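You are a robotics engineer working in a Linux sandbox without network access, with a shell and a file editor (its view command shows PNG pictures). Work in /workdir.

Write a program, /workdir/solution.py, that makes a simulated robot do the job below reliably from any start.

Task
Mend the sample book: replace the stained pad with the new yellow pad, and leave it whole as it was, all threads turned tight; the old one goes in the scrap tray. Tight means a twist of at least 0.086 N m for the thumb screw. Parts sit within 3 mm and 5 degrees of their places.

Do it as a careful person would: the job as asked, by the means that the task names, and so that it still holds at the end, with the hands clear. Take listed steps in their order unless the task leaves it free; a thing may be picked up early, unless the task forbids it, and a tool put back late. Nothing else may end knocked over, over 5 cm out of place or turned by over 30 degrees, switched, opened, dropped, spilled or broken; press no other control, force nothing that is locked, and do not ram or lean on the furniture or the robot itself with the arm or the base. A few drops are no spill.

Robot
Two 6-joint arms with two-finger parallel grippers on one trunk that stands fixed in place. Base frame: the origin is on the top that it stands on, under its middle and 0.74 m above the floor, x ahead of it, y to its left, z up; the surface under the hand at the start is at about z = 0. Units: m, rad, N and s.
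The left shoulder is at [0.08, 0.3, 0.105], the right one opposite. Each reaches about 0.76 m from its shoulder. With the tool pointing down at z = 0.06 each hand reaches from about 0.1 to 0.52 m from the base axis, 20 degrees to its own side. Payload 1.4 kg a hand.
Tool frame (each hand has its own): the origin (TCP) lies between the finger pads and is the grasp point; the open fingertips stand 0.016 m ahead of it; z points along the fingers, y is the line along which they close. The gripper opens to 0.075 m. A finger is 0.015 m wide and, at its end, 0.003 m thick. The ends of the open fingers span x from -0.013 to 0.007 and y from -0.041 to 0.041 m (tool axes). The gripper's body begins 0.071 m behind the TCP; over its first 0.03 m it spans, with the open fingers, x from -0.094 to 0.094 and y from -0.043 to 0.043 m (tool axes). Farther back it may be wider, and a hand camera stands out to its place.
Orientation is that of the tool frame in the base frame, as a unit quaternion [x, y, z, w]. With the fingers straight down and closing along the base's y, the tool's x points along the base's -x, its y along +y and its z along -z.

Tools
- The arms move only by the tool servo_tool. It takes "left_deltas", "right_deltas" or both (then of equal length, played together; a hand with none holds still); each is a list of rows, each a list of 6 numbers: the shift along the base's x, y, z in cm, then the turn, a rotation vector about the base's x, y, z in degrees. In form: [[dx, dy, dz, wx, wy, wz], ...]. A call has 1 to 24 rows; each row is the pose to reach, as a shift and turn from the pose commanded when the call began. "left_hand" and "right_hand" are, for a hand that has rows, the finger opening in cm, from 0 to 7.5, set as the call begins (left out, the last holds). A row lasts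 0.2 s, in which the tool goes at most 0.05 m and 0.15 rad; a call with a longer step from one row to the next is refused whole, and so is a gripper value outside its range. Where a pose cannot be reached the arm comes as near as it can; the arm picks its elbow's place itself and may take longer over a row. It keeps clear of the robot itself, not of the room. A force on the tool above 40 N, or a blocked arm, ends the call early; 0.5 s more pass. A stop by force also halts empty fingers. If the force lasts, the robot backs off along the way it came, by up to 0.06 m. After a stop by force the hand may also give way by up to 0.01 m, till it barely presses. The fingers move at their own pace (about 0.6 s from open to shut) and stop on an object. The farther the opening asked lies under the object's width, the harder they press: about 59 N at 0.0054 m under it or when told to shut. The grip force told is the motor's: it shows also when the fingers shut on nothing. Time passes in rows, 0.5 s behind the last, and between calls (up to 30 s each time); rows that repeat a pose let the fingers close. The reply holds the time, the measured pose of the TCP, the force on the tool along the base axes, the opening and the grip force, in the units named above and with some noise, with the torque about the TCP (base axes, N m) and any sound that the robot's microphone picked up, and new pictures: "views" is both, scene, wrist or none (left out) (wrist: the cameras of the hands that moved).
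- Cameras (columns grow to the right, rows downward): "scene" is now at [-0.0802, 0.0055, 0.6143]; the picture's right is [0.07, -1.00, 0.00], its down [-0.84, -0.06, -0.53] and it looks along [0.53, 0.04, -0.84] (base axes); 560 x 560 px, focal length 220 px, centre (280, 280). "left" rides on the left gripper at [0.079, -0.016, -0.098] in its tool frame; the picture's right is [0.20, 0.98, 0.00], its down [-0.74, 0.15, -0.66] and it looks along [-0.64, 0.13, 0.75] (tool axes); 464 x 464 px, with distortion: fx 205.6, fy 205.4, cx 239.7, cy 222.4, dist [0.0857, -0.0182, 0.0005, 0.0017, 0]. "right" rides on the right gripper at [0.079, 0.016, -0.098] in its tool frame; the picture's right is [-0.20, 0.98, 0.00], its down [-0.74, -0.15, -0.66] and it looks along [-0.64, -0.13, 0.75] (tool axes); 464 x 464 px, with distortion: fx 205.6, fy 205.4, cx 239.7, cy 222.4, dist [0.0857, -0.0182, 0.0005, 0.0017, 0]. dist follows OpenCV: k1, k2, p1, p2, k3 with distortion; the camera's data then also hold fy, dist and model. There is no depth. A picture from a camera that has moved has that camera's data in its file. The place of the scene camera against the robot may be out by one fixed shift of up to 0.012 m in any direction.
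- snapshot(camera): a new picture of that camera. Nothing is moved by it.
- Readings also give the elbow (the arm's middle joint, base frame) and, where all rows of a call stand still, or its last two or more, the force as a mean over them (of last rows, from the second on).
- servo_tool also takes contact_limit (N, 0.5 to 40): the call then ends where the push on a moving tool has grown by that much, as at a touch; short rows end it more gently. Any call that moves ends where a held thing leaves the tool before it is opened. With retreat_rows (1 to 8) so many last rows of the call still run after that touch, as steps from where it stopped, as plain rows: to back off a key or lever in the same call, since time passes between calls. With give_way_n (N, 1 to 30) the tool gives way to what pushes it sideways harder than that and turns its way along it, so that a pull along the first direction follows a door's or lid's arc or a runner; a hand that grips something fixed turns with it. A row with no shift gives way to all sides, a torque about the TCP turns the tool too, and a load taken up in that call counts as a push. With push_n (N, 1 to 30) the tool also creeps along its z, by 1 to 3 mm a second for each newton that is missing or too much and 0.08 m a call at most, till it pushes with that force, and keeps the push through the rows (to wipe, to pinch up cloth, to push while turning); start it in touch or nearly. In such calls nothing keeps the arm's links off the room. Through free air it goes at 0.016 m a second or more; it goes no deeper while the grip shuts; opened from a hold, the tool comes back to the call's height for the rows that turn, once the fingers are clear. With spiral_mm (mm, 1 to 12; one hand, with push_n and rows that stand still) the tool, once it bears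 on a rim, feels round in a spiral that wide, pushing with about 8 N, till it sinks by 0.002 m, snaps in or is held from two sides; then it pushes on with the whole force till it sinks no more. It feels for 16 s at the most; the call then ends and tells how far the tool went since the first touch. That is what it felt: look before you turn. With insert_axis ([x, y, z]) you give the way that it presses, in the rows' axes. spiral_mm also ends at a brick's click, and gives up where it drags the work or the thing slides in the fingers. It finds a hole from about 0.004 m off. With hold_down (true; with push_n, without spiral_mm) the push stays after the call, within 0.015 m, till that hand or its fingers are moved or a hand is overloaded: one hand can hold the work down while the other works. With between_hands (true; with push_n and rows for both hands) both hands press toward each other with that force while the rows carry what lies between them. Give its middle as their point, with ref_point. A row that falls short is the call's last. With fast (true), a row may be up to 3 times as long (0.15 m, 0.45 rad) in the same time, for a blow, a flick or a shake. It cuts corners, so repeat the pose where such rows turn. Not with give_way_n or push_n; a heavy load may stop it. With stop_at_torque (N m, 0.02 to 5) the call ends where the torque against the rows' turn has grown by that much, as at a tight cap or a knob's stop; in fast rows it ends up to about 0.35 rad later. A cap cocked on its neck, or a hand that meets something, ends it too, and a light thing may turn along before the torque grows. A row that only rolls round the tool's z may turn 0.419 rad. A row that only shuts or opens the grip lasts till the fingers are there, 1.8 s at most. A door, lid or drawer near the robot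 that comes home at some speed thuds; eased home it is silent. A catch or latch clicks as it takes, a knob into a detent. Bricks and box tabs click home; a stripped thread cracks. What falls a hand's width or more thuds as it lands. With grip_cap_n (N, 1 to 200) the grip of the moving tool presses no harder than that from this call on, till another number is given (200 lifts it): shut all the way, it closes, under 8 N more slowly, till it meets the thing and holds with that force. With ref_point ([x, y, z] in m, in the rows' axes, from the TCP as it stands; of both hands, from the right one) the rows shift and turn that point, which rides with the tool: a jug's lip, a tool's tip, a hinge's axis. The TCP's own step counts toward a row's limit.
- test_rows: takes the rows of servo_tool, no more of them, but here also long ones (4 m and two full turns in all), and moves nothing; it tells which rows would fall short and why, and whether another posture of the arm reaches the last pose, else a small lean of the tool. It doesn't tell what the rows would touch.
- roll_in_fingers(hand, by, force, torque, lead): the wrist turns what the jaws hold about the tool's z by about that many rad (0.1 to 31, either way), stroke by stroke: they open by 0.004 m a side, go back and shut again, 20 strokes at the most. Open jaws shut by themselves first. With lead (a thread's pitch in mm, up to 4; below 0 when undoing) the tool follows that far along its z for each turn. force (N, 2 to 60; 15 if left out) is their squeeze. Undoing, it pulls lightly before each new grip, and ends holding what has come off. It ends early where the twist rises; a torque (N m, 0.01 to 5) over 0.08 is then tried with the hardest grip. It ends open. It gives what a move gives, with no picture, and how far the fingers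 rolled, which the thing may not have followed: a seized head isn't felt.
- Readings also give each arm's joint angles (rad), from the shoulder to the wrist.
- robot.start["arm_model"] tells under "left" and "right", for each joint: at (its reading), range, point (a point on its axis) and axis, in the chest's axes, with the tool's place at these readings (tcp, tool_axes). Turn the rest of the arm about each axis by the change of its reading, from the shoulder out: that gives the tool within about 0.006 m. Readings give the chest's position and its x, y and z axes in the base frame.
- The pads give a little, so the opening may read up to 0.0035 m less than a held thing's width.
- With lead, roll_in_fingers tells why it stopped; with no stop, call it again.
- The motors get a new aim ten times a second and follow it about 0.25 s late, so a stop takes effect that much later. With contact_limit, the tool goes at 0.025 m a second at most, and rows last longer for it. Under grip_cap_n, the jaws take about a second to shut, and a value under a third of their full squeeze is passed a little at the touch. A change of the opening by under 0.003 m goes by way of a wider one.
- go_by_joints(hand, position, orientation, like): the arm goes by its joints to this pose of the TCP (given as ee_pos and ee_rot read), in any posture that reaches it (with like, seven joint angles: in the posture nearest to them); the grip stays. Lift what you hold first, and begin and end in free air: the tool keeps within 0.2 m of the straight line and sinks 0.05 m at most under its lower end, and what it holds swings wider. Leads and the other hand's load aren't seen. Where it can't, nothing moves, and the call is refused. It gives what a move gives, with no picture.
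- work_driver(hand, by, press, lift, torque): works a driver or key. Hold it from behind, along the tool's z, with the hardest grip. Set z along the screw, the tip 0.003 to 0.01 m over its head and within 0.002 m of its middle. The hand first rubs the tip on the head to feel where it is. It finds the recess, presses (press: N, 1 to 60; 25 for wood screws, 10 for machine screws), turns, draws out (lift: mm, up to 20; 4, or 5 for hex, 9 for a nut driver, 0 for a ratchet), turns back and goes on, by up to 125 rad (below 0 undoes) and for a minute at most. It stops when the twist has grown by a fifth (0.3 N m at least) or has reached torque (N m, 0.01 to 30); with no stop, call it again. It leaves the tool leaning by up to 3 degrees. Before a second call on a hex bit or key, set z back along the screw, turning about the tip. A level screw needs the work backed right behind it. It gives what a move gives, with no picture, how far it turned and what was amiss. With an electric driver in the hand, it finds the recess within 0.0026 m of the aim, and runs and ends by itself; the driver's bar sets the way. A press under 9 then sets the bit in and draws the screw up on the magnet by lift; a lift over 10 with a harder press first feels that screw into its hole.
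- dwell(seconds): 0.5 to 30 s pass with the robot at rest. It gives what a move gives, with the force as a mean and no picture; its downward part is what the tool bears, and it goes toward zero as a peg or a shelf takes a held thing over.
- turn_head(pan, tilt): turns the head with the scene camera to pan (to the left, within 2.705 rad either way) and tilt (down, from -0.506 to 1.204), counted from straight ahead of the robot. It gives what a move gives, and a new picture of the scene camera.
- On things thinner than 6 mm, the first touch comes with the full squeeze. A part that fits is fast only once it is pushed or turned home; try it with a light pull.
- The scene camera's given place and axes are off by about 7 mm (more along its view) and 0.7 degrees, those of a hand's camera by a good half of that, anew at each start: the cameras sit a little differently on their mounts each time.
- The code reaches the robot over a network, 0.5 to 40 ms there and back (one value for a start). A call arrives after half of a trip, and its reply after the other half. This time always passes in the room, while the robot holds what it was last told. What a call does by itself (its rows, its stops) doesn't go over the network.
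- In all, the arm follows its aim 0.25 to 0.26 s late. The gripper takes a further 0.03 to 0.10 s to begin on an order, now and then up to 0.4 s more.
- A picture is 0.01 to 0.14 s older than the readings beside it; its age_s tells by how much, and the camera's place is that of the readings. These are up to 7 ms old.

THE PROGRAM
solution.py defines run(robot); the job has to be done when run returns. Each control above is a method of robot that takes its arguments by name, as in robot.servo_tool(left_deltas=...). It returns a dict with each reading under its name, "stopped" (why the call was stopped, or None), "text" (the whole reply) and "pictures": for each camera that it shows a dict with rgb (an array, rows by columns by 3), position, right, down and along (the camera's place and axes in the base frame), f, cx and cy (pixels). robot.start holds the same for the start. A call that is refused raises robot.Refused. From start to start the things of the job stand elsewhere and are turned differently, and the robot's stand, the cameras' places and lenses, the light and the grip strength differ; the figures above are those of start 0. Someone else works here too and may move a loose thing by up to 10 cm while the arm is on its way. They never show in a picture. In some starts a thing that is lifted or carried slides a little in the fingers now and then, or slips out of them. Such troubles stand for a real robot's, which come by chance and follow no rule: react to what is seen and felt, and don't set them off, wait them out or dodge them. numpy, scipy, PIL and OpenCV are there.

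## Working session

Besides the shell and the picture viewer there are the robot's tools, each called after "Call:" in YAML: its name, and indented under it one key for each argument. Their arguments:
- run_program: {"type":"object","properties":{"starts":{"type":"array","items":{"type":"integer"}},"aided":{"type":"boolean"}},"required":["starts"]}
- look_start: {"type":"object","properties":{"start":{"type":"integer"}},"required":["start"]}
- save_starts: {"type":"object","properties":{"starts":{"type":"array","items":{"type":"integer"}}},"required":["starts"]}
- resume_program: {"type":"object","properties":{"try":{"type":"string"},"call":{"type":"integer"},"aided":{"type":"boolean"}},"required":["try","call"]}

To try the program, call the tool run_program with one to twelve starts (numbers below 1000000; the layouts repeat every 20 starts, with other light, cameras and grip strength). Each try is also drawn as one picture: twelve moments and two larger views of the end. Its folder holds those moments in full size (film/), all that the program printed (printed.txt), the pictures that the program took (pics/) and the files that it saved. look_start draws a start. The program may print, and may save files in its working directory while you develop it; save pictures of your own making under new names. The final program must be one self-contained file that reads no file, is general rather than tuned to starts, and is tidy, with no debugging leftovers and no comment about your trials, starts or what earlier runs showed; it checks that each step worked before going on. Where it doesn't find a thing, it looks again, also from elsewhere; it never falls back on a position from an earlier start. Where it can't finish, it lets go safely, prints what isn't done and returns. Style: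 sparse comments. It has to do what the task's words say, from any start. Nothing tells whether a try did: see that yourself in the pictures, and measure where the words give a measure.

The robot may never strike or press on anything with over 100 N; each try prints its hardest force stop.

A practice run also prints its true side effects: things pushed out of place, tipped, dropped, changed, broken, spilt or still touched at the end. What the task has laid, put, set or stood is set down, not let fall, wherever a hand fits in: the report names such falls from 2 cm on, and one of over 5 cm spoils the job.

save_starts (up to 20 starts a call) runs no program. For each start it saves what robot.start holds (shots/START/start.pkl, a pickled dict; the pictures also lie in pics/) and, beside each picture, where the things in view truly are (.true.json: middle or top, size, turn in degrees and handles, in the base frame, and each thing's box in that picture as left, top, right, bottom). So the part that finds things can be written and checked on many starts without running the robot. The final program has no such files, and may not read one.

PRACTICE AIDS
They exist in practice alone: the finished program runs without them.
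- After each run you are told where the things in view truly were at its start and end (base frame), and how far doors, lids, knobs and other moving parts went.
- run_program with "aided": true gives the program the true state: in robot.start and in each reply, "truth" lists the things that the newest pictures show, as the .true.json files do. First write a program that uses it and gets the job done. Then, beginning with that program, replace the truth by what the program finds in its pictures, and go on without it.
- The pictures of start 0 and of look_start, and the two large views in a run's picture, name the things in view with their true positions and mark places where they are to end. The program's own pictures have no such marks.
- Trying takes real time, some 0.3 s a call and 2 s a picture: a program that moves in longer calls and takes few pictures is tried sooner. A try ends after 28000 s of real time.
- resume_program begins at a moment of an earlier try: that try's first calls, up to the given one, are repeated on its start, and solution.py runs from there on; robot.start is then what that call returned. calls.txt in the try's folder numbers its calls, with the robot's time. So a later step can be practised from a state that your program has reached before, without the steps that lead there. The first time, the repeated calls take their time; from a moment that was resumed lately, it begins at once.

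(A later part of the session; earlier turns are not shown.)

```bash
cd /workdir; cat src/a_geometry.py src/b_model.py src/c_vision.py
```

```text
"""Mends the sample book: screws out, cover off, stained pad to scrap, new pad on, cover on, screws tight.

All poses are 4x4 matrices in the frame of the work board: origin under the middle of the book, x toward the screws'
side, z up from the table. The hand cameras are fitted to a model of the board, which corrects the arms' readings.
"""
from itertools import product

import cv2
import numpy as np
from scipy.linalg import block_diag
from scipy.optimize import linprog
from scipy.spatial import ConvexHull
from scipy.spatial.transform import Rotation

MM = 1e-3
DEG = np.pi / 180
UP = np.array([0., 0., 1.])


# ---------------------------------------------------------------- geometry

def rot(v):
    return cv2.Rodrigues(np.asarray(v, float))[0]


def frame(R=np.eye(3), p=(0, 0, 0)):
    T = np.eye(4)
    T[:3, :3], T[:3, 3] = R, p
    return T


def at(x, y, z, yaw=0.):
    """An upright pose, from millimetres and radians."""
    return frame(rot(UP * yaw), np.array([x, y, z]) * MM)


def inv(T):
    return frame(T[:3, :3].T, -T[:3, :3].T @ T[:3, 3])


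def carry(T, X):
    return X @ T[:3, :3].T + T[:3, 3]


def gap(A, B):
    """The shift and turn that take B to A."""
    return np.r_[A[:3, 3] - B[:3, 3], Rotation.from_matrix(A[:3, :3] @ B[:3, :3].T).as_rotvec()]


def moved(T, d):
    return frame(rot(d[3:]) @ T[:3, :3], T[:3, 3] + d[:3])


def raised(T, dz):
    return frame(T[:3, :3], T[:3, 3] + UP * dz)


def heading(T):
    return np.arctan2(T[1, 0], T[0, 0])


def tilt(T):
    return np.arccos(np.clip(T[2, 2], -1, 1))


def pointing(yaw, lean=0.):
    """Fingers down, the camera looking toward yaw, the fingers leaning that way by lean."""
    return rot(UP * yaw) @ np.diag([-1., 1., -1.]) @ rot([0, -lean, 0])


def within(A, B, tolerance):
    """Whether two poses agree within six tolerances in mm and degrees."""
    return (np.abs(gap(A, B)) < np.array(tolerance) * np.repeat([MM, DEG], 3)).all()


def align(a, b):
    """The smallest rotation that takes the direction a to b."""
    axis = np.cross(a, b)
    return rot(axis / (np.linalg.norm(axis) + 1e-12) * np.arctan2(np.linalg.norm(axis), np.dot(a, b)))


def lever(arm):
    """Carries a shift and turn about one point over to a point that lies arm from it."""
    A = np.eye(6)
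    A[:3, 3:] = np.cross(np.eye(3), arm).T
    return A


def spread(shift, turn, axes=np.eye(3)):
    """Covariance of a pose from its deviations (mm, degrees) along the given axes."""
    R = np.kron(np.eye(2), axes)
    return R @ np.diag(np.r_[np.ones(3) * shift * MM, np.ones(3) * turn * DEG] ** 2 + 1e-11) @ R.T


def grid(dx, dy, step):
    x, y = np.meshgrid(np.arange(-dx, dx + 1e-6, step), np.arange(-dy, dy + 1e-6, step))
    return np.c_[x.ravel(), y.ravel(), np.zeros(x.size)] * MM
from a_geometry import *
# ---------------------------------------------------------------- models of the things

COLOURS = dict(board=(170, 170, 168), table=(200, 155, 105), wood=(130, 88, 62), brass=(190, 150, 50),
               red=(150, 55, 50), label=(235, 230, 210), yellow=(225, 185, 85), green=(55, 110, 50),
               blue=(45, 80, 125), tray=(50, 50, 52), bore=(45, 28, 18), punch=(105, 82, 30),
               hand=(45, 45, 45), air=(110, 110, 110))
STUFF = {name: i for i, name in enumerate(COLOURS)}


def shade(rgb):
    """Two colour ratios and a little brightness, so that shadows count for little."""
    g = np.log(np.asarray(rgb, np.float32) + 6)
    return np.stack([g[..., 0] - g[..., 1], g[..., 1] - g[..., 2], 0.25 * g.mean(-1)], -1)


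SHADES = shade(list(COLOURS.values()))


class Solid:
    """A convex piece, from its corners in mm; trust weighs its edges in a fit."""

    def __init__(self, corners, stuff, trust=1.):
        v = np.array(corners, float) * MM
        hull = ConvexHull(v)
        self.planes, face = np.unique(hull.equations.round(7), axis=0, return_inverse=True)
        self.stuff, self.trust, self.corners = STUFF[stuff], trust, v
        edges = [(v[np.delete(tri, k)], (face[i], face[j]))
                 for i, (tri, near) in enumerate(zip(hull.simplices, hull.neighbors))
                 for k, j in enumerate(near) if i < j and face[i] != face[j]]
        self.ends, self.sides = map(np.array, zip(*edges))
        run = self.ends[:, 1] - self.ends[:, 0]
        count = np.ceil(np.linalg.norm(run, axis=1) / MM).clip(1, 400 if trust else 1).astype(int)
        self.edge = np.repeat(np.arange(len(count)), count)
        self.runs = (run / count[:, None])[self.edge]
        self.points = self.ends[self.edge, 0] + self.runs * (np.concatenate([*map(np.arange, count)])[:, None] + 0.5)
        self.mid = (v.min(0) + v.max(0)) / 2
        self.radius = np.linalg.norm(v - self.mid, axis=1).max()
        self.group = self.edge if len(self.planes) < 10 else (self.points - self.mid > 0) @ [1, 2, 0]

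    def hit(self, eye, rays):
        depth, face = np.full(len(rays), np.inf), np.zeros(len(rays), int)
        c = self.mid - eye
        near = np.flatnonzero(c @ c - (rays @ c) ** 2 < self.radius ** 2)
        rate = rays[near] @ self.planes[:, :3].T
        rate[np.abs(rate) < 1e-12] = 1e-12
        t = -(self.planes[:, :3] @ eye + self.planes[:, 3]) / rate
        enter = np.where(rate < 0, t, -np.inf)
        first = enter.max(1)
        ok = (first > 0) & (first <= np.where(rate > 0, t, np.inf).min(1))
        depth[near[ok]], face[near] = first[ok], enter.argmax(1)
        return depth, face


def box(x, y, dx, dy, z0, z1, stuff, trust=1.):
    return Solid([(x + a * dx / 2, y + b * dy / 2, z) for a in (-1, 1) for b in (-1, 1) for z in (z0, z1)],
                 stuff, trust)


def disc(x, y, width, z0, z1, stuff, trust=1., sides=16):
    turns = np.arange(sides) * 2 * np.pi / sides
    return Solid([(x + width / 2 * np.cos(a), y + width / 2 * np.sin(a), z) for a in turns for z in (z0, z1)],
                 stuff, trust)


class Body:
    """Solids that move together. skin holds the points on which it may rest, cov is how far its pose may be off,
    and seen is the share of its edges that was last found."""

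    def __init__(self, name, solids, pose=np.eye(4), width=0., skin=None):
        self.name, self.solids, self.pose, self.cov = name, solids, pose, None
        self.width, self.middle, self.skin = width * MM, solids[0].mid, skin
        self.holder, self.seat, self.seen, self.lost, self.sought = None, None, 0., False, False


POSTS = [(15, 55), (15, -55)]
PARKING = [(110, 24), (110, -24)]
RESTS = [(-60, 225), (30, 225), (120, 225), (40, -225), (130, -225)]
BOARD_TOP, REST_TOP, BLOCK_TOP, GREEN_TOP, PAD_TOP, POST_TOP, COVER_TOP, TRAY_FLOOR = 12, 20, 24, 34, 43, 46, 47, 16
SHANK, HEAD_TOP = 8, 13
PITCH, THREAD = 0.7 * MM, 6


def make_board():
    solids = [box(0, 0, 1600, 2000, -20, 0, 'table', 0), box(25, 0, 300, 680, 0, BOARD_TOP, 'board'),
              box(110, 0, 32, 90, BOARD_TOP, BLOCK_TOP, 'wood')]
    solids += [box(x, y + side, 68, 10, BOARD_TOP, 19.8, 'wood') for x, y in RESTS for side in (-35, 35)]
    solids += [disc(x, y, 6.2, 23, 24.02, 'bore') for x, y in PARKING]
    leaflet = [(x, y, z) for x, z in ((198, 0), (265, 270), (400, 270), (400, 0)) for y in (-330, 330)]
    solids += [Solid(leaflet, 'hand', 0)]
    for a in (-1, 1):
        for b in (-1, 1):
            solids += [box(a * 33.9, b * 75.3, 7.4, 32.6, BOARD_TOP, 16.7, 'brass', 0.25),
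                       box(a * 25.8, b * 87.9, 23.6, 7.4, BOARD_TOP, 16.7, 'brass', 0.25)]
    return Body('work board', solids)


def make_book():
    solids = [box(0, 0, 58, 166, BOARD_TOP, 16, 'red', 0.1), box(0, 0, 52, 160, 16, 25, 'blue', 0.1),
              box(0, 0, 52, 160, 25, GREEN_TOP, 'green')]
    return Body('book', solids + [disc(x, y, 6, GREEN_TOP, POST_TOP, 'brass', 0.5) for x, y in POSTS])


def underside(dx, dy):
    points = grid(dx, dy, 3)
    return points[np.hypot(points[:, 0] / MM - POSTS[0][0], np.abs(points[:, 1]) / MM - POSTS[0][1]) > 6]


def make_pad(name, pose):
    solids = [box(0, 0, 52, 160, 0, 9, 'yellow')] + [disc(x, y, 8.2, 8.9, 9.02, 'punch') for x, y in POSTS]
    return Body(name, solids, pose, 52, underside(24, 78))


def make_cover(pose):
    solids = [box(0, 0, 58, 166, 0, 4, 'red'), box(-10, 0, 22.4, 100.6, 3.97, 4.03, 'label', 1.5)]
    return Body('cover', solids, pose, 58, underside(27, 81))


class Screw(Body):
    """A thumb screw with its post and its hole in the block; its origin is under its collar."""

    def __init__(self, name, post, hole):
        solids = [disc(0, 0, 21.7, 3.3, HEAD_TOP, 'brass', sides=36), disc(0, 0, 10, 0, 3.3, 'brass', 0),
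                  disc(0, 0, 4, -SHANK, 0, 'brass', 0)]
        super().__init__(name, solids, at(*post, COVER_TOP), 22, np.vstack([solid.corners for solid in solids]))
        self.post, self.hole, self.started, self.offers = post, at(*hole, BLOCK_TOP), False, 0

    def on_post(self, turns, yaw=0.):
        """Its pose in the book when it is this many turns from tight."""
        return raised(at(*self.post, COVER_TOP, yaw), PITCH * np.clip(turns, 0, THREAD))

    @property
    def turns(self):
        return (self.seat[2, 3] - COVER_TOP * MM) / PITCH


def make_tray(pose):
    rim = [(41, 100), (47.5, 93.5), (47.5, -93.5), (41, -100), (-41, -100), (-47.5, -93.5), (-47.5, 93.5), (-41, 100)]
    walls = [Solid([(x - np.sign(x) * inset, y - np.sign(y) * inset, z) for x, y in ends
                    for inset, z in ((0, 22), (3, 22), (5.5, 0), (8.5, 0))], 'tray', 0.2)
             for ends in zip(rim, rim[1:] + rim[:1])]
    return Body('scrap tray', walls + [box(0, 0, 80, 185, 0, TRAY_FLOOR - BOARD_TOP, 'tray', 0)], pose)


# Sections through a finger (tool axes, mm): z, front x, back x, thickness.
FINGER = np.array([(-72, 9, -75, 31), (-42, 8, -50, 17.2), (-13, 6.6, -31, 6.5), (17, 5, -8, 2.6)])


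def make_hand(tool, opening, slack):
    """What the gripper hides from view, grown by slack (mm)."""
    solids = [Solid([(x + np.sign(x) * slack, side * (opening / MM / 2 + y), z + slack)
                     for z, *xs, thick in part for x in xs for y in (-slack, thick + slack)], 'hand', 0)
              for part in (FINGER[2:], FINGER[:3]) for side in (-1, 1)]
    solids += [box(-38, 0, 104, 96, -260, -58, 'hand', 0)]
    return Body('hand', solids, tool)


def hand_points(width, opening):
    """Points that fill the room which the gripper needs to close from this opening on this width."""
    z = np.arange(17., -72, -3)
    front, back, thick = (np.interp(z, FINGER[:, 0], column) for column in FINGER.T[1:])
    way = (opening - width) / MM / 2 + thick + 2
    fingers = [np.c_[back + a * (front - back), side * (width / MM / 2 + b * way), z] * MM
               for a in np.linspace(0, 1, 7) for b in np.linspace(0, 1, 5) for side in (-1, 1)]
    return np.vstack([*fingers, grid(94, 43, 8) - UP * 71 * MM])


# Edges of a finger as its camera sees them (tool axes, mm, y from the gripping face) and the points taken on each.
FINGER_EDGES = [((7.86, 17.09, -42), (6.52, 6.41, -12.91), 12), ((6.52, 6.41, -12.91), (4.8, 2.49, 16.86), 12),
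                ((4.8, 0, 16.86), (-7.92, 0, 16.86), 4), ((-7.92, 0, 16.86), (-26.56, 0, -8), 8),
                ((-26.56, 0, -8), (-46.74, 0, -38), 8)]
from b_model import *
# ---------------------------------------------------------------- seeing

# how far an edge is sought, and the misfit that counts as usual (px), stage by stage
NEAR = ((3, 0.8), (2, 0.5), (1.5, 0.35))
WIDE = ((8, 3), (5, 1.5)) + NEAR
FAR = ((24, 6), (20, 5), (12, 3)) + WIDE


class View:
    def __init__(self, picture):
        self.rgb = picture['rgb'].astype(np.float32)
        self.shade = shade(cv2.GaussianBlur(self.rgb, (0, 0), 0.8))
        self.size = np.array(self.rgb.shape[1::-1])
        self.f = np.array([picture['f'], picture.get('fy', picture['f'])])
        self.centre = np.array([picture['cx'], picture['cy']]) - 0.5
        self.dist = np.array(picture.get('dist', np.zeros(5)), float)
        axes = np.array([picture['right'], picture['down'], picture['along']]).T
        self.pose = self.told = frame(Rotation.from_matrix(axes).as_matrix(), picture['position'])

    def bend(self, p):
        k1, k2, p1, p2, k3 = self.dist
        x, y = p[..., 0], p[..., 1]
        r = np.minimum(x * x + y * y, 3.5)
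        g = 1 + r * (k1 + r * (k2 + r * k3))
        return np.stack([x * g + 2 * p1 * x * y + p2 * (r + 2 * x * x),
                         y * g + p1 * (r + 2 * y * y) + 2 * p2 * x * y], -1)

    def pixel(self, X):
        Y = (X - self.pose[:3, 3]) @ self.pose[:3, :3]
        return self.bend(Y[..., :2] / np.maximum(Y[..., 2:], 1e-3)) * self.f + self.centre

    def ray(self, uv):
        want = (uv - self.centre) / self.f
        p = want.copy()
        for _ in range(8):
            p += 0.9 * (want - self.bend(p))
        d = np.concatenate([p, np.ones_like(p[..., :1])], -1) @ self.pose[:3, :3].T
        return d / np.linalg.norm(d, axis=-1, keepdims=True)

    def inside(self, uv, rim=4):
        return ((uv > rim) & (uv < self.size - 1 - rim)).all(-1)

    def normals(self, X, along):
        t = self.pixel(X + 0.01 * along) - self.pixel(X)
        return t[:, ::-1] * [-1, 1] / (np.linalg.norm(t, axis=1)[:, None] + 1e-12)


def sample(image, uv):
    n = uv.size // 2
    grid = np.zeros((n // 1000 + 1, 1000, 2), np.float32)
    grid.reshape(-1, 2)[:n] = uv.reshape(-1, 2)
    out = cv2.remap(image, grid, None, cv2.INTER_LINEAR, borderMode=cv2.BORDER_REPLICATE)
    return out.reshape(-1, 3)[:n].reshape(*uv.shape[:-1], 3)


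def pick(edges, which):
    return {key: value[which] for key, value in edges.items()}


def cast(eye, rays, bodies):
    """Depth, stuff and surface normal of the model along these rays."""
    shape, rays = rays.shape[:-1], rays.reshape(-1, 3)
    depth, stuff, facing = np.full(len(rays), np.inf), np.full(len(rays), -1), np.zeros((len(rays), 3))
    for body in bodies:
        R = body.pose[:3, :3]
        origin, local = carry(inv(body.pose), eye), rays @ R
        for solid in body.solids:
            t, face = solid.hit(origin, local)
            m = t < depth
            depth[m], stuff[m], facing[m] = t[m], solid.stuff, solid.planes[face[m], :3] @ R.T
    return depth.reshape(shape), stuff.reshape(shape), facing.reshape(*shape, 3)


def relief(bodies):
    """Gives a function that tells by how much points clear the tops of the bodies."""
    rays = grid(400, 500, 2) - 50 * UP
    rays /= np.linalg.norm(rays, axis=1)[:, None]
    top = (50 + cast(50 * UP, rays, bodies)[0] * rays[:, 2]).reshape(501, 401)

    def room(pose, points):
        X = carry(pose, points)
        column, row = (X[:, :2] / MM / 2 + [200.5, 250.5]).astype(int).clip(0, [400, 500]).T
        return X[:, 2] - top[row, column]
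    return room


def outline(view, bodies, wanted, step=3., margin=2.5):
    """Points on the visible outlines of the wanted bodies, step pixels apart, with the stuff expected on either side."""
    parts = []
    for k, body in enumerate(wanted):
        eye = carry(inv(body.pose), view.pose[:3, 3])
< truncated lines 361-378 >
...depth[:, 1:3]
    ok &= (nearer < np.where(E['sides'] == E['own'][:, None], 12, 3) * MM).all(1)
    ok &= (E['sides'] == E['own'][:, None]).any(1) & ((stuff >= 0) & (stuff != STUFF['hand'])).all(1)
    return pick(E, ok)


def seek(view, E, reach):
    """How far along its normal each edge point is found in the picture (px), and how clearly."""
    tangent = E['n'][:, None, ::-1] * [1, -1]
    want = SHADES[E['sides'][:, 1]] - SHADES[E['sides'][:, 0]]
    want /= (want ** 2).sum(1)[:, None]

    def profile(offsets):
        uv = E['uv'][:, None] + offsets[..., None] * E['n'][:, None]
        return sum(sample(view.rgb, uv + k * tangent) for k in (-1, 0, 1)) / 3

    s = np.arange(-reach - 1.5, reach + 1.51, 0.5)
    level = (shade(profile(s[None])) * want[:, None]).sum(-1)
    rise = (level[:, 6:] - level[:, :-6]).clip(0, 1)
    best = (rise * np.exp(-0.5 * (s[3:-3] / (reach + 1)) ** 2)).argmax(1)
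    offset, rise = s[3:-3][best], rise[np.arange(len(best)), best]
    if reach > 3:
        return offset, rise * (rise > 0.3)
    for _ in range(3):
        rgb = profile(offset[:, None] + np.arange(-2.5, 2.51, 0.5))
        light = rgb ** 2.2
        a, b = light[:, :2].mean(1)[:, None], light[:, -2:].mean(1)[:, None]
        mix = ((light - a) * (b - a)).sum(-1) / (((b - a) ** 2).sum(-1) + 1e-6)
        step = (0.5 - mix[:, 1:-1]).sum(1) * 0.5
        offset = offset + step.clip(-1, 1)
    a, b = rgb[:, :2].mean(1), rgb[:, -2:].mean(1)
    good = (((shade(b) - shade(a)) * want).sum(1) > 0.3) & (np.abs(step) < 0.3)
    good &= (np.abs(mix - 0.5).max(1) < 1) & (np.abs(offset) < reach + 0.5)
    return offset, good * (np.linalg.norm(b - a, axis=1) / 50).clip(0, 1) * np.where(E['clean'], 1, 0.4)


def slopes(view, E, pivot):
    """Change of each edge point along its normal for a small shift, and turn about pivot, of what it lies on."""
    G = np.stack([((view.pixel(E['X'] + 1e-5 * a) - E['uv']) * E['n']).sum(1) / 1e-5 for a in np.eye(3)], 1)
    return np.hstack([G, np.cross(E['X'] - pivot, G)])


def solve(J, r, weight, info, pull, scale):
    """Robust least squares with a prior; gives the step, its covariance and what is left."""
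    d = np.zeros(J.shape[1])
    for k in np.geomspace(4, 1, 8):
        Jw = J.T * (weight / (1 + ((r - J @ d) / (scale * k)) ** 2) ** 2 / (2 * scale) ** 2)
        H = Jw @ J + info
        d = np.linalg.solve(H, Jw @ r + info @ pull)
    return d, np.linalg.inv(H), r - J @ d


def agreement(view, E, uv, normals):
    """How well the colours beside the edge points would suit the model if the points lay at uv."""
    want = SHADES[E['sides'][:, 1]] - SHADES[E['sides'][:, 0]]
    got = sample(view.shade, uv + 2 * normals) - sample(view.shade, uv - 2 * normals)
    return ((1 - ((got - want) ** 2).sum(-1) / (want ** 2).sum(1)).clip(0, 1) * view.inside(uv)).mean(-1)


def thin(E, most):
    return pick(E, slice(None, None, len(E['X']) // most + 1))


def swing_camera(view, bodies, wanted, turn):
    """Tries turns of the camera up to this angle and keeps the one that suits the picture best."""
    E = thin(outline(view, bodies, wanted, 6), 300)
    if len(E['X']) < 10:
        return
    eye, R = view.pose[:3, 3], view.pose[:3, :3]
    steps = np.arange(-turn, turn + 1e-6, 0.015)
    turns = [rot(R @ [a, b, c]) for a in steps for b in steps for c in np.arange(-0.6 * turn, 0.61 * turn, 0.03)]
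    score = agreement(view, E, view.pixel((E['X'] - eye) @ np.array(turns) + eye), E['n'])
    view.pose = frame(turns[score.argmax()] @ R, eye)


def fit(view, cov, bodies, wanted, riding=(), swing=0., stages=WIDE):
    """Fits the camera, and those wanted bodies that have a covariance, to the picture.

    riding are the bodies that move with the camera. Returns how well the result suits the picture."""
    loose = [b for b in wanted if b.cov is not None]
    start, priors = view.pose, [b.pose for b in loose]
    links = np.eye(6 + 6 * len(loose))
    for i, b in enumerate(loose):
        if b.holder in loose:
            k = loose.index(b.holder)
            links[6 * i + 6:6 * i + 12, 6 * k + 6:6 * k + 12] = lever(b.pose[:3, 3] - b.holder.pose[:3, 3])
    info = np.linalg.inv(links @ block_diag(cov, *[b.cov for b in loose]) @ links.T)

    def ride(before):
        step = view.pose @ inv(before)
        for b in riding:
            b.pose = step @ b.pose
        priors[:] = [step @ p if b in riding else p for b, p in zip(loose, priors)]

    if swing:
        swing_camera(view, bodies, [b for b in wanted if b not in riding], swing)
        ride(start)
    for reach, scale in stages:
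        E = outline(view, bodies, wanted, 5 if reach > 2 else 3, 0.7 * reach if reach > 8 else 2.5)
        r, weight = seek(view, E, reach)
        alike = np.bincount(E['edge'], weight, 1)[E['edge']]
        J = np.zeros((len(r), len(info)))
        J[:, :6] = -slopes(view, E, view.pose[:3, 3]) * ~np.array([b in riding for b in wanted])[E['body'], None]
        for i, b in enumerate(loose):
            m = E['body'] == wanted.index(b)
            J[m, 6 * i + 6:6 * i + 12] = slopes(view, pick(E, m), b.pose[:3, 3])
        pull = np.concatenate([gap(start, view.pose)] + [gap(p, b.pose) for p, b in zip(priors, loose)])
        d, post, left = solve(J, r, 2 * weight * E['trust'] / (1 + alike / max(4, 2 * reach)), info, pull, scale)
        for i, b in enumerate(loose):
            b.pose = moved(b.pose, d[6 * i + 6:6 * i + 12])
        before, view.pose = view.pose, moved(view.pose, d[:6])
        ride(before)
    E['found'] = (weight > 0) & (np.abs(left) < 1)
    E['left'] = left
    for k, b in enumerate(wanted):
        m, across = E['body'] == k, np.abs(E['along'] @ b.pose[:3, :2]).argmax(1) == 0
        shares = [1.5 * E['found'][part].mean() for part in (m & across, m & ~across) if part.sum() > 12]
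        b.shown, b.seen = m.sum(), min([E['found'][m].sum() / max(m.sum(), 1), *shares])
    fixed = ~np.array([b in riding for b in wanted])[E['body']]
    view.seen = max(E['found'][m].sum() / (m.sum() + 5) for m in (fixed, E['body'] == 0))
    view.edges, view.cov = E, post[:6, :6]
    merit = (weight > 0) * E['trust'] / (1 + (left / 0.6) ** 2) / (1 + np.bincount(E['edge'], minlength=1)[E['edge']] / 8)
    return merit.sum() - 0.25 * (pull - d) @ info @ (pull - d)


def best_fit(view, bodies, wanted, riding, ways):
    """Fits in each way (handicap, covariance, swing, stages), keeps the best result and tells which that was."""
    def state():
        return [dict(vars(x)) for x in (view, *bodies)]

    def restore(saved):
        for x, values in zip((view, *bodies), saved):
            vars(x).update(values)

    start, merits, states = state(), [], []
    for handicap, cov, swing, stages in ways:
        restore(start)
        merits.append(fit(view, cov, bodies, wanted, riding, swing, stages) - handicap)
        states.append(state())
    restore(states[np.argmax(merits)])
    view.merits = merits
    return np.argmax(merits)


def far_edge(view, bodies, screw, axis):
    """Shifts a held screw along the axis to suit the far edge of its head, which no shadow blurs."""
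    for reach in (5, 3, 2):
        E = outline(view, bodies, [screw], 1.)
        E = pick(E, (E['X'] - carry(screw.pose, screw.middle)) @ axis < -7 * MM)
        if len(E['X']) < 5:
            return
        r, weight = seek(view, E, reach)
        shifts = (r / (slopes(view, E, np.zeros(3))[:, :3] @ axis))[weight > 0]
        if len(shifts) < 5:
            return
        screw.pose = frame(p=axis * np.median(shifts)) @ screw.pose


def finger_edges(view, opening):
    X, along = [], []
    for side in (-1, 1):
        for a, b, n in FINGER_EDGES:
            a, b = ((np.array(p) * MM + [0, opening / 2, 0]) * [1, side, 1] for p in (a, b))
            X.append(a + (np.arange(n)[:, None] + 1) / (n + 1) * (b - a))
            along.append(np.tile(side * (b - a), (n, 1)))
    X, along = np.vstack(X), np.vstack(along)
    return dict(X=X, uv=view.pixel(X), n=view.normals(X, along), clean=np.ones(len(X), bool),
                sides=np.tile([STUFF['hand'], STUFF['air']], (len(X), 1)))


def find_mount(shots, told):
    """The hand camera's true pose in the tool frame, from pictures of the empty fingers and their openings."""
    poses = [view.pose for view, _ in shots]
    shifts = np.mgrid[-18:19, -18:19].reshape(2, -1).T
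    score = 0
    for view, opening in shots:
        view.pose = told
        E = finger_edges(view, opening)
        uv = E['uv'] + shifts[:, None]
        rise = sample(view.shade, uv + 1.5 * E['n']) - sample(view.shade, uv - 1.5 * E['n'])
        score = score + rise[..., 2].clip(-0.1, 0.12).mean(1)
    mount = told @ frame(p=np.r_[-shifts[score.argmax()] * 0.125 / view.f, 0])
    info = np.zeros((7, 7))
    info[:6, :6], info[6, 6] = np.linalg.inv(spread(3.5, 0.3)), 0.15 ** -2
    for reach, scale in ((5, 2), (4, 1.5), (3, 1), (2, 0.5), (2, 0.3), (1.5, 0.25)):
        parts = []
        for view, opening in shots:
            view.pose = mount
            E = finger_edges(view, opening)
            parts.append((np.c_[-slopes(view, E, mount[:3, 3]), np.ones(len(E['X']))], *seek(view, E, reach)))
        J, r, weight = map(np.concatenate, zip(*parts))
        mount = moved(mount, solve(J, r, weight, info, np.r_[gap(told, mount), 0], scale)[0][:6])
    for (view, _), pose in zip(shots, poses):
        view.pose = pose
    return mount


def sweep(view, backdrop, bodies, poses, shifts):
    """Tries the bodies at each pose with each shift; gives (score, pose) of the best shift for each pose."""
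    keep, found = [b.pose for b in bodies], []
    for pose in poses:
        for b, p in zip(bodies, keep):
            b.pose = pose @ inv(keep[0]) @ p
        E = thin(outline(view, backdrop + bodies, bodies, 3), 150)
        if len(E['X']) > 5:
            score = agreement(view, E, view.pixel(E['X'] + shifts[:, None]), E['n'])
            found.append((score.max(), frame(p=shifts[score.argmax()]) @ pose))
    for b, p in zip(bodies, keep):
        b.pose = p
    return sorted(found, key=lambda f: -f[0])


class Clue:
    """How much each pixel of a picture has a thing's colour where the other bodies have not, from -1 to 1."""

    def __init__(self, view, others, thing):
        self.view, self.thing, self.own = view, thing, thing.solids[0].stuff
        rays = view.ray(np.dstack(np.meshgrid(*map(np.arange, view.size))).astype(float))
        depth, behind, _ = cast(view.pose[:3, 3], rays, others)
        self.spots = view.pose[:3, 3] + rays * np.minimum(depth, 9)[..., None]
        board = np.vstack([view.shade[behind == STUFF['board']], SHADES[STUFF['board']]])
        red, yellow, light = np.moveaxis(view.shade - np.percentile(board, [30, 30, 80], 0).diagonal(), -1, 0)
        fade = (0.11 - light).clip(0.1)         # colours pale toward the brightness of the lit board
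        if self.own == STUFF['red']:
            proof, alike = ((red - yellow / 2) / fade - 0.8) / 0.3, ['red']
        else:
            proof = np.minimum(yellow / fade - np.where(behind == STUFF['table'], 2.5, 1.9), red / fade + 0.3) / 0.5
            alike = ['yellow', 'brass', 'punch']
        blind = np.isin(behind, [-1, STUFF['hand'], *(STUFF[name] for name in alike)])
        self.proof = proof.clip(-1, 1) * (cv2.dilate(blind.astype(np.uint8), np.ones((3, 3))) == 0)

    def evidence(self, pose):
        """The pixels that the thing would cover at this pose."""
        corners = [carry(pose, solid.corners) for solid in self.thing.solids]
        shapes = [cv2.convexHull((self.view.pixel(X).clip(-500, 1000) * 16).astype(np.int32)) for X in corners]
        ends = np.vstack(shapes)[:, 0] // 16
        (x0, y0), (x1, y1) = ends.min(0).clip(0, self.view.size - 1), (ends.max(0) + 2).clip(1, self.view.size)
        mask = np.zeros((y1 - y0, x1 - x0), np.uint8)
        for solid, shape in zip(self.thing.solids, shapes):
            cv2.fillConvexPoly(mask, shape - np.int32([x0, y0]) * 16, int(solid.stuff == self.own), shift=4)
        in_front = self.spots[y0:y1, x0:x1, 2] > corners[0][:, 2].max()
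        return self.proof[y0:y1, x0:x1][(mask > 0) & ~in_front]


def settle(thing, pose, room):
    """The pose in which the thing comes to rest from this one."""
    for limit in (0.2, 0.2, 0.1, 0.05):
        middle = frame(p=carry(pose, thing.middle))
        x, y, _ = carry(inv(middle) @ pose, thing.skin).T
        dz, *turn = linprog([1, 0, 0], -np.c_[np.ones(len(x)), y, -x], room(pose, thing.skin),
                            bounds=[(None, None), (-limit, limit), (-limit, limit)]).x
        pose = middle @ frame(rot([*turn, 0]), UP * dz) @ inv(middle) @ pose
    return pose


def hunt(clues, thing, room, places, luck):
    """The pose that covers most of the thing's colour: one of the places, or one that lies on the other bodies."""
    if isinstance(thing, Screw):
        rocking, attitudes = 0.4, [(0, 180), (0, 0), *product(range(0, 360, 20), (25, 51, 90))]
    else:
        rocking, attitudes = 0.2, product(range(-70, 71, 10), (0,))
    attitudes = [rot(UP * yaw * DEG) @ rot([0, tip * DEG, 0]) for yaw, tip in attitudes]

    def worth(pose):
        return sum(clue.evidence(pose).sum() for clue in clues)

    def rated(R, middle):
        pose = frame(R, middle - R @ thing.middle)
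        pose = raised(pose, -room(pose, thing.skin).min())
        unsteady = -0.995 < R[2, 2] < -0.35
        return worth(pose) * (1 - 8 * carry(pose, thing.middle)[2]) * (1 - 0.1 * unsteady), pose

    def climb(found, size, rocking):
        for _ in range(12):
            d = luck.normal(size=5) * size * (luck.random(5) < 0.6)
            R, middle = found[1][:3, :3], carry(found[1], thing.middle)
            other = rated(rot(d[2:] * [rocking, rocking, 0.4]) @ R, middle + np.r_[d[:2], 0] * thing.width / 3)
            found = other if other[0] > found[0] else found
        return found

    def best(found, count):
        return sorted(found, key=lambda f: -f[0])[:count]

    spots = np.vstack([clue.spots[cv2.erode(clue.proof, np.ones((3, 3))) > 0.5] for clue in clues])
    spots = spots[np.linalg.norm(spots - thing.pose[:3, 3], axis=1) < 0.3]
    if not len(spots):
        return None
    found = best([rated(attitudes[k % len(attitudes)], spot) for k, spot in enumerate(luck.choice(spots, 700))], 8)
    for size in (1, 0.7, 0.5):
        found = best([climb(f, size, rocking) for f in found], 8)
    found += [climb(climb(rated(R, carry(found[0][1], thing.middle)), 0.4, 0), 0.25, 0) for R in attitudes]
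    for size, keep in zip(np.geomspace(0.5, 0.04, 20), np.geomspace(24, 3, 20).astype(int)):
        found = [climb(f, size, rocking) for f in best(found, keep)]
    rivals = [(worth(pose), pose) for _, pose in found]
    rivals += [(1.04 * worth(pose), pose) for pose in (settle(thing, pose, room) for _, pose in found)]
    rivals += [(1.06 * worth(frame(p=shift) @ pose), pose) for pose in places for shift in grid(2, 2, 1)]
    return best(rivals, 1)[0][1]
```

```bash
cd /workdir; sed -n 84,115p src/c_vision.py; cat src/d_arm.py src/e_world.py
```

```text
        return X[:, 2] - top[row, column]
    return room


def outline(view, bodies, wanted, step=3., margin=2.5):
    """Points on the visible outlines of the wanted bodies, step pixels apart, with the stuff expected on either side."""
    parts = []
    for k, body in enumerate(wanted):
        eye = carry(inv(body.pose), view.pose[:3, 3])
        for solid in (s for s in body.solids if s.trust):
            front = (solid.planes[:, :3] @ eye + solid.planes[:, 3] > 0)[solid.sides]
            m = (front.sum(1) == 1)[solid.edge]
            parts.append((carry(body.pose, solid.points[m]), solid.runs[m] @ body.pose[:3, :3].T,
                          np.full(m.sum(), k), np.full(m.sum(), solid.trust), np.full(m.sum(), solid.stuff),
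                          40 * len(parts) + solid.group[m]))
    E = dict(zip(('X', 'along', 'body', 'trust', 'own', 'edge'), map(np.concatenate, zip(*parts))))
    E['uv'] = view.pixel(E['X'])
    E = pick(E, view.inside(E['uv'], 6) & ((E['X'] - view.pose[:3, 3]) @ view.pose[:3, 2] > 0.02))
    way = np.linalg.norm(view.pixel(E['X'] + E['along']) - E['uv'], axis=1).cumsum()
    E = pick(E, np.diff(way // step, prepend=0) > 0)
    E['n'] = view.normals(E['X'], E['along'])
    across = np.array([-margin, -0.3, 0.3, margin])[:, None]
    depth, stuff, facing = cast(view.pose[:3, 3], view.ray(E['uv'][:, None] + across * E['n'][:, None]), bodies)
    E['sides'] = stuff[:, 1:3]
    E['clean'] = ((facing[:, [0, 3]] * facing[:, [1, 2]]).sum(-1) > 0.7).all(1)
    ok = (stuff[:, 0] == stuff[:, 1]) & (stuff[:, 2] == stuff[:, 3]) & (stuff[:, 1] != stuff[:, 2])
    nearer = np.linalg.norm(E['X'] - view.pose[:3, 3], axis=1)[:, None] - depth[:, 1:3]
    ok &= (nearer < np.where(E['sides'] == E['own'][:, None], 12, 3) * MM).all(1)
    ok &= (E['sides'] == E['own'][:, None]).any(1) & ((stuff >= 0) & (stuff != STUFF['hand'])).all(1)
    return pick(E, ok)


from c_vision import *
# ---------------------------------------------------------------- moving

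JOINTS, SHOULDER = [0, 1, 3, 4, 5, 6], np.eye(6)[1]
FRICTION = np.array([7, 19, 17, 13, 15, 13]) * 1e-3     # rad by which each joint trails its command
DROOP = np.array([0, 3, 3.5, 0, 0, 0]) * 1e-3           # rad by which it rests below its command
PULSE = np.array([9, 35, 23, 14, 17, 16]) * 1e-3        # rad of a one-row pulse at which it breaks loose
COARSE = np.array([75, 60, 150, 18, 18, 18])            # per rad: how much rather the other joints make a correction
PLAY = 0.003                                            # rad of backlash to either side, at a guess
TIP = 17 * MM
OFFSETS, FOOTING, SAG, BACKLASH, MOUNT = slice(0, 6), slice(6, 12), slice(12, 16), slice(16, 22), slice(22, 28)


class Trouble(Exception):
    pass


class Chain:
    """The arm's kinematics as the motors read them, in the base frame."""

    def __init__(self, start, hand):
        model = start['arm_model'][hand]
        chest = frame(np.array(start['chest axes']).T, start['chest position'])
        self.rest = np.array(model['at'])[JOINTS]
        self.low, self.high = np.array(model['range'])[JOINTS].T
        self.points = carry(chest, np.array(model['point'])[JOINTS])
        axes = np.array(model['axis'])[JOINTS] @ chest[:3, :3].T
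        self.axes = axes / np.linalg.norm(axes, axis=1)[:, None]
        self.tool = chest @ frame(Rotation.from_matrix(np.array(model['tool_axes']).T).as_matrix(), model['tcp'])

    def forward(self, q):
        T, axes, points = np.eye(4), np.zeros((6, 3)), np.zeros((6, 3))
        for j, (axis, point, turn) in enumerate(zip(self.axes, self.points, q - self.rest)):
            axes[j], points[j] = T[:3, :3] @ axis, carry(T, point)
            R = rot(axis * turn)
            T = T @ frame(R, point - R @ point)
        T = T @ self.tool
        return T, np.vstack([np.cross(axes, T[:3, 3] - points).T, axes.T])

    def margin(self, q):
        return -1. if q is None else min((q - self.low).min(), (self.high - q).min())

    def inside(self, q, margin):
        return np.clip(q, self.low + margin, self.high - margin)


class Arm:
    """One arm. error holds what pictures have taught about it, in the parts that the slices above name."""

    def __init__(self, job, name):
        self.job, self.name, self.side = job, name, 1 if name == 'left' else -1
        self.chain = Chain(job.robot.start, name)
        self.q = self.held = self.grip = self.span = None
        self.away = True
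        self.route, self.shots = [], []
        self.pulse, self.slack = np.array([PULSE, PULSE]), np.zeros(6)
        self.read(job.robot.start)
        self.aim = self.chain.forward(self.q)[0]
        self.rest_load = self.load(*self.chain.forward(self.q))
        self.finger_mount = inv(self.told) @ View(job.robot.start['pictures'][name]).told
        mount = spread(0.3, 0.35)
        mount[:3, :3] += np.outer(self.finger_mount[:3, 3], self.finger_mount[:3, 3]) * 0.012 ** 2
        self.error = np.zeros(28)
        self.error[BACKLASH.start] = PLAY
        self.cov = block_diag(np.diag((np.array([1.2, 1.5, 1.5, 2, 2, 2.5]) * DEG) ** 2),
                              spread([12, 12, 3], [0.7, 0.7, 0]), np.diag([0.05, 0.1, 0.3, 0.3]) ** 2,
                              np.diag([0.6, 0.3, 0.3, 0.3, 0.3, 0.3]) ** 2 * PLAY ** 2, mount)

    def read(self, reply):
        self.told = frame(Rotation.from_quat(reply[self.name + '_ee_rot']).as_matrix(), reply[self.name + '_ee_pos'])
        self.opening, self.squeeze = reply[self.name + '_gripper_width'], reply[self.name + '_gripper_force']
        self.twist = reply[self.name + '_ft_torque'][2]
        q = np.array(reply[self.name + '_joint angles'])[JOINTS]
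        T, J = self.chain.forward(q)
        w = np.repeat([1e4, 1.2e3], 3)
        q = q + np.linalg.lstsq(np.vstack([J * w[:, None], 2e3 * np.eye(6)]),
                                np.r_[gap(self.told, T) * w, np.zeros(6)], rcond=None)[0]
        if self.q is not None:
            step = np.abs(q - self.q)
            for a, b in zip([self.q, *self.route], [*self.route, q]):
                self.slack = (self.slack + (b - a) / PLAY).clip(-1, 1)
            self.cov[:6, :6] += np.diag((np.minimum(step, 0.002) * (step > 0.0008) + 0.008 * step) ** 2)
        self.q, self.route = q, []

    def anchor(self):
        """Commands the pose at which the arm stands, since after a stop the commanded pose is not known."""
        q = self.chain.inside(self.q, 0.02)
        self.aim = self.chain.forward(q)[0]
        self.job.call('go_by_joints', hand=self.name, position=self.aim[:3, 3].tolist(), like=np.insert(q, 2, 0).tolist(),
                      orientation=Rotation.from_matrix(self.aim[:3, :3]).as_quat().tolist())

    @staticmethod
    def load(T, J):
        return (J[2] + np.cross(J[3:].T, T[:3, :3] @ [-0.04, 0, -0.11])[:, 2])[1:5]

    def model(self, q):
        """True tool pose at these readings, with its derivatives by the joints and by the error terms."""
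        load = self.load(*self.chain.forward(q)) - self.rest_load
        sag = np.r_[0, load * self.error[SAG], 0]
        T, J = self.chain.forward(q + self.error[OFFSETS] + sag - self.slack * self.error[BACKLASH])
        shoulder = frame(p=self.chain.points[0])
        footing = moved(self.job.base @ shoulder, self.error[FOOTING])
        T, J = footing @ inv(shoulder) @ T, np.kron(np.eye(2), footing[:3, :3]) @ J
        return T, J, np.hstack([J, lever(T[:3, 3] - footing[:3, 3]), J[:, 1:5] * load, -J * self.slack])

    @property
    def mount(self):
        return moved(np.eye(4), self.error[MOUNT]) @ self.finger_mount

    @property
    def tool(self):
        return self.model(self.q)[0]

    def joints_for(self, T, q=None):
        q = np.array(self.chain.rest if q is None else q)
        for _ in range(30):
            now, J, _ = self.model(q)
            miss = gap(T, now)
            if np.abs(miss).max() < 2e-5:
                return q
            d = np.linalg.solve(J.T @ J + 1e-6 * np.eye(6), J.T @ miss)
            q += d * min(1, 0.5 / np.abs(d).max())
        return None

    def margin(self, T):
        return self.chain.margin(self.joints_for(T))

    def reaches(self, *poses):
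        return all(self.margin(T) > 0.08 for T in poses)

    def bearing(self, point):
        d = point - carry(self.job.base, self.chain.points[0])
        return np.arctan2(d[1], d[0])

    def eased(self, T, q=None, margin=0.035):
        """Joints for T, leaning the tool outward as far as the reach asks for."""
        axis = rot(UP * self.bearing(T[:3, 3])) @ [0, -1, 0]
        for lean in np.arange(0, 30, 1.5) * DEG:
            found = self.joints_for(frame(rot(axis * lean) @ T[:3, :3], T[:3, 3]), q)
            if self.chain.margin(found) >= margin:
                return found
        raise Trouble(f'the {self.name} arm cannot reach its goal')

    def play(self, path, opening=None, **options):
        """Commands these joint positions in turn, as rows of servo_tool."""
        poses, pace = [self.aim], 3 if options.get('fast') else 1
        for q in path:
            T = self.chain.forward(self.chain.inside(q - DROOP, 0.01))[0]
            before, d = poses[-1], gap(T, poses[-1])
            n = int(max(np.linalg.norm(d[:3]) / 0.045, np.linalg.norm(d[3:]) / 0.14) / pace) + 1
            poses += [moved(before, d * (k + 1) / n) for k in range(n)]
        if opening is not None:
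            options[self.name + '_hand'] = round(float(np.clip(opening * 100, 0, 7.5)), 2)
        for i in range(1, len(poses), 20):
            part = poses[i:i + 20]
            options[self.name + '_deltas'] = [(gap(T, self.aim) * np.repeat([100, 1 / DEG], 3)).tolist() for T in part]
            reply = self.job.call('servo_tool', **options)
            self.aim = part[-1]
            self.check(reply)

    def check(self, reply):
        """Raises a trouble if a move was cut short or the load is gone."""
        why = reply['stopped'] or ('a row fell short' if 'short by' in reply['text'] else '')
        thing = self.held
        dropped = thing and (self.opening < self.span - 4 * MM or 'left the tool' in why)
        if dropped:
            self.held, thing.lost = None, True
        if why:
            self.anchor()
        if dropped:
            raise Trouble(f'the {thing.name} slipped out of the fingers')
        if why:
            raise Trouble(f'the {self.name} arm was stopped ({why})')

    def reach(self, q):
        """How far the tool sinks for each rad of the shoulder."""
        return -self.chain.forward(q)[1][2, 1]

    def drag(self, q):
        """Each joint's friction as a share of its usual value; the shoulder's grows with its load."""
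        return np.r_[1, np.clip(self.reach(q) / 0.35, 0.6, 1.25), np.ones(4)]

    def follow(self, path, **options):
        """Goes along a joint path, leading each joint by its friction."""
        path = np.array([self.q, *path])
        lead = 0.9 * FRICTION * self.drag(path[-1]) * np.tanh(np.diff(path, axis=0) / 0.0015)
        rows, self.route = path[1:] + lead, list(path[1:-2])
        self.play([*rows, rows[-1], path[-1]], **options)

    def line(self, T, speed=0.02):
        """A joint path that takes the tool straight to T, at about speed (m a row)."""
        start, end = self.tool, self.eased(T)
        length = max(np.linalg.norm(T[:3, 3] - start[:3, 3]), 0.2 * np.abs(end - self.q).max())
        n = int(1.5 * length / speed) + 2
        path = [self.q]
        for t in (1 - np.cos(np.pi * np.arange(1, n) / n)) / 2:
            R = self.model(self.q + t * (end - self.q))[0][:3, :3]
            path.append(self.eased(frame(R, start[:3, 3] + t * (T[:3, 3] - start[:3, 3])), path[-1], 0.01))
        return path[1:] + [end]

    def glide(self, T, speed=0.02, **options):
        self.follow(self.line(T, speed), **options)

    def nudge(self, step):
        """Makes a small step of the joints by a short pulse, and learns how strong a pulse each needs."""
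        before, way, size, drag = self.q, np.sign(step), np.abs(step).clip(0, 0.02), self.drag(self.q)
        which = (way > 0).astype(int), np.arange(6)
        self.play([before + way * (drag * self.pulse[which] + 1.2 * size), before + way * size])
        went = (self.q - before) * way
        self.pulse[which] += way ** 2 * np.where(went < 0.0005, 0.15 * PULSE, 0.5 * (size - went).clip(-0.01, 0.004))
        self.pulse = self.pulse.clip(0.3 * PULSE, 2.2 * PULSE)

    def trim(self, T, tolerance, offset=np.eye(4), tries=12):
        """Nudges the frame at offset from the tool to T; tolerance is in mm and degrees."""
        weight = 1 / (np.array(tolerance) * np.repeat([MM, DEG], 3))
        for _ in range(tries):
            tool, J, _ = self.model(self.q)
            miss = gap(T, tool @ offset) * weight
            if np.abs(miss).max() < 1:
                return True
            J = lever(tool[:3, :3] @ offset[:3, 3]) @ J * weight[:, None]
            free = np.ones(6, bool)
            for _ in range(3):
                A = J * free
                step = np.linalg.solve(A.T @ A + np.diag(COARSE ** 2), A.T @ miss)
                ahead = np.where(step > 0, self.chain.high - self.q, self.q - self.chain.low)
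                free &= (np.linalg.norm(J * step, axis=0) > 0.4) & (np.abs(step) > PULSE / 28) & (ahead > 0.02)
            if not free.any():
                break
            self.nudge(step * free)
        return False

    def press(self, depth):
        """Lowers the tool by the shoulder alone, which keeps it from straying sideways, and keeps the push."""
        lead = 1.6 * FRICTION * self.drag(self.q) * SHOULDER
        steps = np.linspace(0, depth, int(abs(depth) / (1.5 * MM)) + 2) / self.reach(self.q)
        self.play([self.q + lead + SHOULDER * step for step in [*steps, steps[-1], steps[-1]]])

    def rise(self, lift, speed=0.005, slack=MM):
        """Lifts the tool straight up by this much, or by at most slack less."""
        goal = raised(self.tool, lift)
        if lift > 5 * MM:
            self.glide(goal, speed)
        for _ in range(10):
            short = goal[2, 3] - self.tool[2, 3]
            if short > slack:
                self.nudge(-SHOULDER * short / self.reach(self.q))

    def fingers(self, opening, **options):
        """Opens or shuts the fingers where the arm stands, and waits until they are there."""
        options[self.name + '_hand'] = round(float(min(opening * 100, 7.5)), 2)
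        options[self.name + '_deltas'] = [[0] * 6]
        for _ in range(4):
            reply = self.job.call('servo_tool', **options)
            if reply['stopped']:
                self.anchor()
            if self.opening > min(opening, 0.075) - 2 * MM if opening else self.squeeze > 15:
                return

    def camera(self):
        """Expected pose of the hand's camera, and how it depends on the error terms."""
        T, _, G = self.model(self.q)
        return T @ self.mount, lever(T[:3, :3] @ self.mount[:3, 3]) @ np.hstack([G, np.kron(np.eye(2), T[:3, :3])])

    def unsettled(self):
        """The covariance of the error terms if something unforeseen has happened to the arm or the board."""
        return self.cov + np.diag(np.r_[np.array([0, 0, 0, 0.5, 0.5, 0.5]) * DEG, np.full(3, 2.5 * MM), np.zeros(19)] ** 2)

    def learn(self, pose, cov):
        """Takes in a fitted camera pose."""
        for _ in range(2):
            expected, G = self.camera()
            S = G @ self.cov @ G.T + 1e-10 * np.eye(6)
            K = self.cov @ G.T @ np.linalg.inv(S)
            self.error = self.error + K @ gap(pose, expected)
        self.cov = self.cov - K @ (S - cov) @ K.T
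from d_arm import *
# ---------------------------------------------------------------- keeping track

STILL = spread([0.2, 0.2, 0], [0, 0, 0.12])
JOSTLED = spread([0.7, 0.7, 0], [0, 0, 0.4])
SHIFTED = spread([3, 3, 0], [0, 0, 3])
ASKEW = spread([2, 2, 3], [3, 3, 2])
SUNK = spread([0.2, 0.2, 3], [1, 1, 0])
TRUSTED = 0.4               # share of the expected edges that a picture must show for its fit to count


class World:
    def __init__(self, robot):
        self.robot, self.luck = robot, np.random.default_rng(0)
        self.board, self.book = make_board(), make_book()
        self.old, self.new = make_pad('stained pad', at(0, 0, GREEN_TOP)), make_pad('new pad', at(*RESTS[0], REST_TOP))
        self.cover, self.tray = make_cover(at(0, 0, PAD_TOP)), make_tray(at(-55, -225, BOARD_TOP))
        self.screws = [*map(Screw, ('left thumb screw', 'right thumb screw'), POSTS, PARKING)]
        self.things = [self.old, self.new, self.cover, self.tray, *self.screws]
        self.bodies = [self.board, self.book, *self.things]
        for thing in (self.old, self.cover, *self.screws):
            self.seat(thing, thing.pose)
        self.new.seat = self.old.seat
        self.base, self.overview, self.jostled = np.eye(4), None, True
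        self.arms = [Arm(self, 'left'), Arm(self, 'right')]
        self.left, self.right = self.arms
        for arm in self.arms:
            self.calibrate(arm, robot.start['pictures'][arm.name])

    def known(self, but=None):
        return [body for body in self.bodies if not body.lost and body is not but]

    def call(self, control, **arguments):
        try:
            reply = getattr(self.robot, control)(**arguments)
        except self.robot.Refused as refusal:
            raise Trouble(f'{control} was refused: {refusal}') from None
        if 'left_ee_pos' in reply:
            for arm in self.arms:
                arm.read(reply)
                if arm.held:
                    arm.held.pose = arm.tool @ arm.grip
        return reply

    def find_board(self):
        picture = self.robot.start['pictures']['scene']
        for pan, dip in ((0, 1), (0.4, 0.9), (-0.4, 0.9), (None, None)):
            view = View(picture)
            found = sweep(view, [], self.bodies, [at(310, 0, 0, a * DEG) for a in range(-20, 21, 4)], grid(130, 250, 6))
            if found:
                view.pose = inv(found[0][1]) @ view.told
                fit(view, spread(np.array([12, 12, 7]), np.array([0.7, 0.7, 3])), self.bodies, self.bodies)
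                if self.board.seen > 0.45:
                    where, eye = view.told @ inv(view.pose), view.told[:3, 3]
                    ray = where[:3, 3] - eye
                    self.base = inv(frame(rot(UP * heading(where)), eye - ray * eye[2] / ray[2]))
                    self.overview = view.pose
                    return True
            if pan is not None:
                picture = self.call('turn_head', pan=pan, tilt=dip)['pictures']['scene']
        raise Trouble('the work board was not found')

    def find_tray(self, view, shifts, turns):
        """The pose near its last one at which the tray's outline best suits the picture."""
        tray = self.tray
        poses = [tray.pose @ at(0, 0, 0, turn * DEG) for turn in turns]
        score, pose = (sweep(view, [self.board], [tray], poses, shifts) or [(0, None)])[0]
        if score < 0.2:
            raise Trouble('the scrap tray was not found')
        return pose

    def calibrate(self, arm, picture):
        """Adds a picture of the empty fingers to those from which the camera's mount is found."""
        view = View(picture)
        arm.shots.append((view, arm.opening))
        arm.finger_mount = find_mount(arm.shots, inv(arm.told) @ view.told)

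    def seat(self, thing, pose):
        """Notes that a thing sits on the book's posts, at this pose in the book."""
        thing.holder, thing.seat, thing.pose = self.book, pose, self.book.pose @ pose

    def look(self, arm, loose=None, empty=False):
        """Takes a picture with the hand's camera and updates the arm, its load, the book and the loose things.

        loose gives the covariance of each body that may be off its place; empty also finds the camera's mount."""
        picture = self.call('snapshot', camera=arm.name)['pictures'][arm.name]
        if empty:
            self.calibrate(arm, picture)
        view = View(picture)
        view.pose, G = arm.camera()
        cov, wider = (G @ c @ G.T + 1e-10 * np.eye(6) for c in (arm.cov, arm.unsettled()))
        hand = make_hand(arm.tool, arm.opening, 1.2)
        hands = [hand] + [make_hand(other.tool, other.opening, 8) for other in self.arms if other is not arm]
        hidden = arm.held in (self.new, self.cover, self.old)
        self.book.cov = (None, STILL, JOSTLED)[1 + self.jostled - hidden]
        for thing in self.things:
            thing.cov = JOSTLED
            if thing.holder is self.book:
                thing.pose, thing.cov = self.book.pose @ thing.seat, STILL
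        riding = [hand]
        if arm.held:
            arm.held.pose = arm.tool @ arm.grip
            arm.held.cov = spread([1.5, 0.3, 1], [0.5, 2, 0.5], arm.tool[:3, :3]) if hidden else None
            riding.append(arm.held)
        for body, doubt in (loose or {}).items():
            body.cov = doubt
        doubt = 2.5 * np.sqrt(np.trace(cov[3:, 3:]) / 3 + np.trace(cov[:3, :3]) / 0.12)
        swing = min(doubt, 0.2) if doubt > 0.035 else 0
        ways = [(0, cov, 0, NEAR), (1, cov, swing, WIDE), (4, wider, 0, FAR)]
        poses, guess = [body.pose for body in self.bodies], view.pose
        if best_fit(view, self.known() + hands, self.known(), riding, ways) == 2 or view.seen < TRUSTED:
            arm.cov = arm.unsettled()
        view.hands = hands
        if view.seen < TRUSTED:
            view.pose, hand.pose = guess, arm.tool
            for body, pose in zip(self.bodies, poses):
                body.pose, body.seen = pose, 0.
            return view
        arm.learn(view.pose, view.cov)
        if arm.held in self.screws and tilt(arm.held.pose) < 20 * DEG:
            back = np.cross(hand.pose[:3, 1], -UP)
            far_edge(view, self.known() + hands, arm.held, back / np.linalg.norm(back))
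        if arm.held:
            arm.grip = arm.mount @ inv(view.pose) @ arm.held.pose
        self.jostled = False
        return view
```

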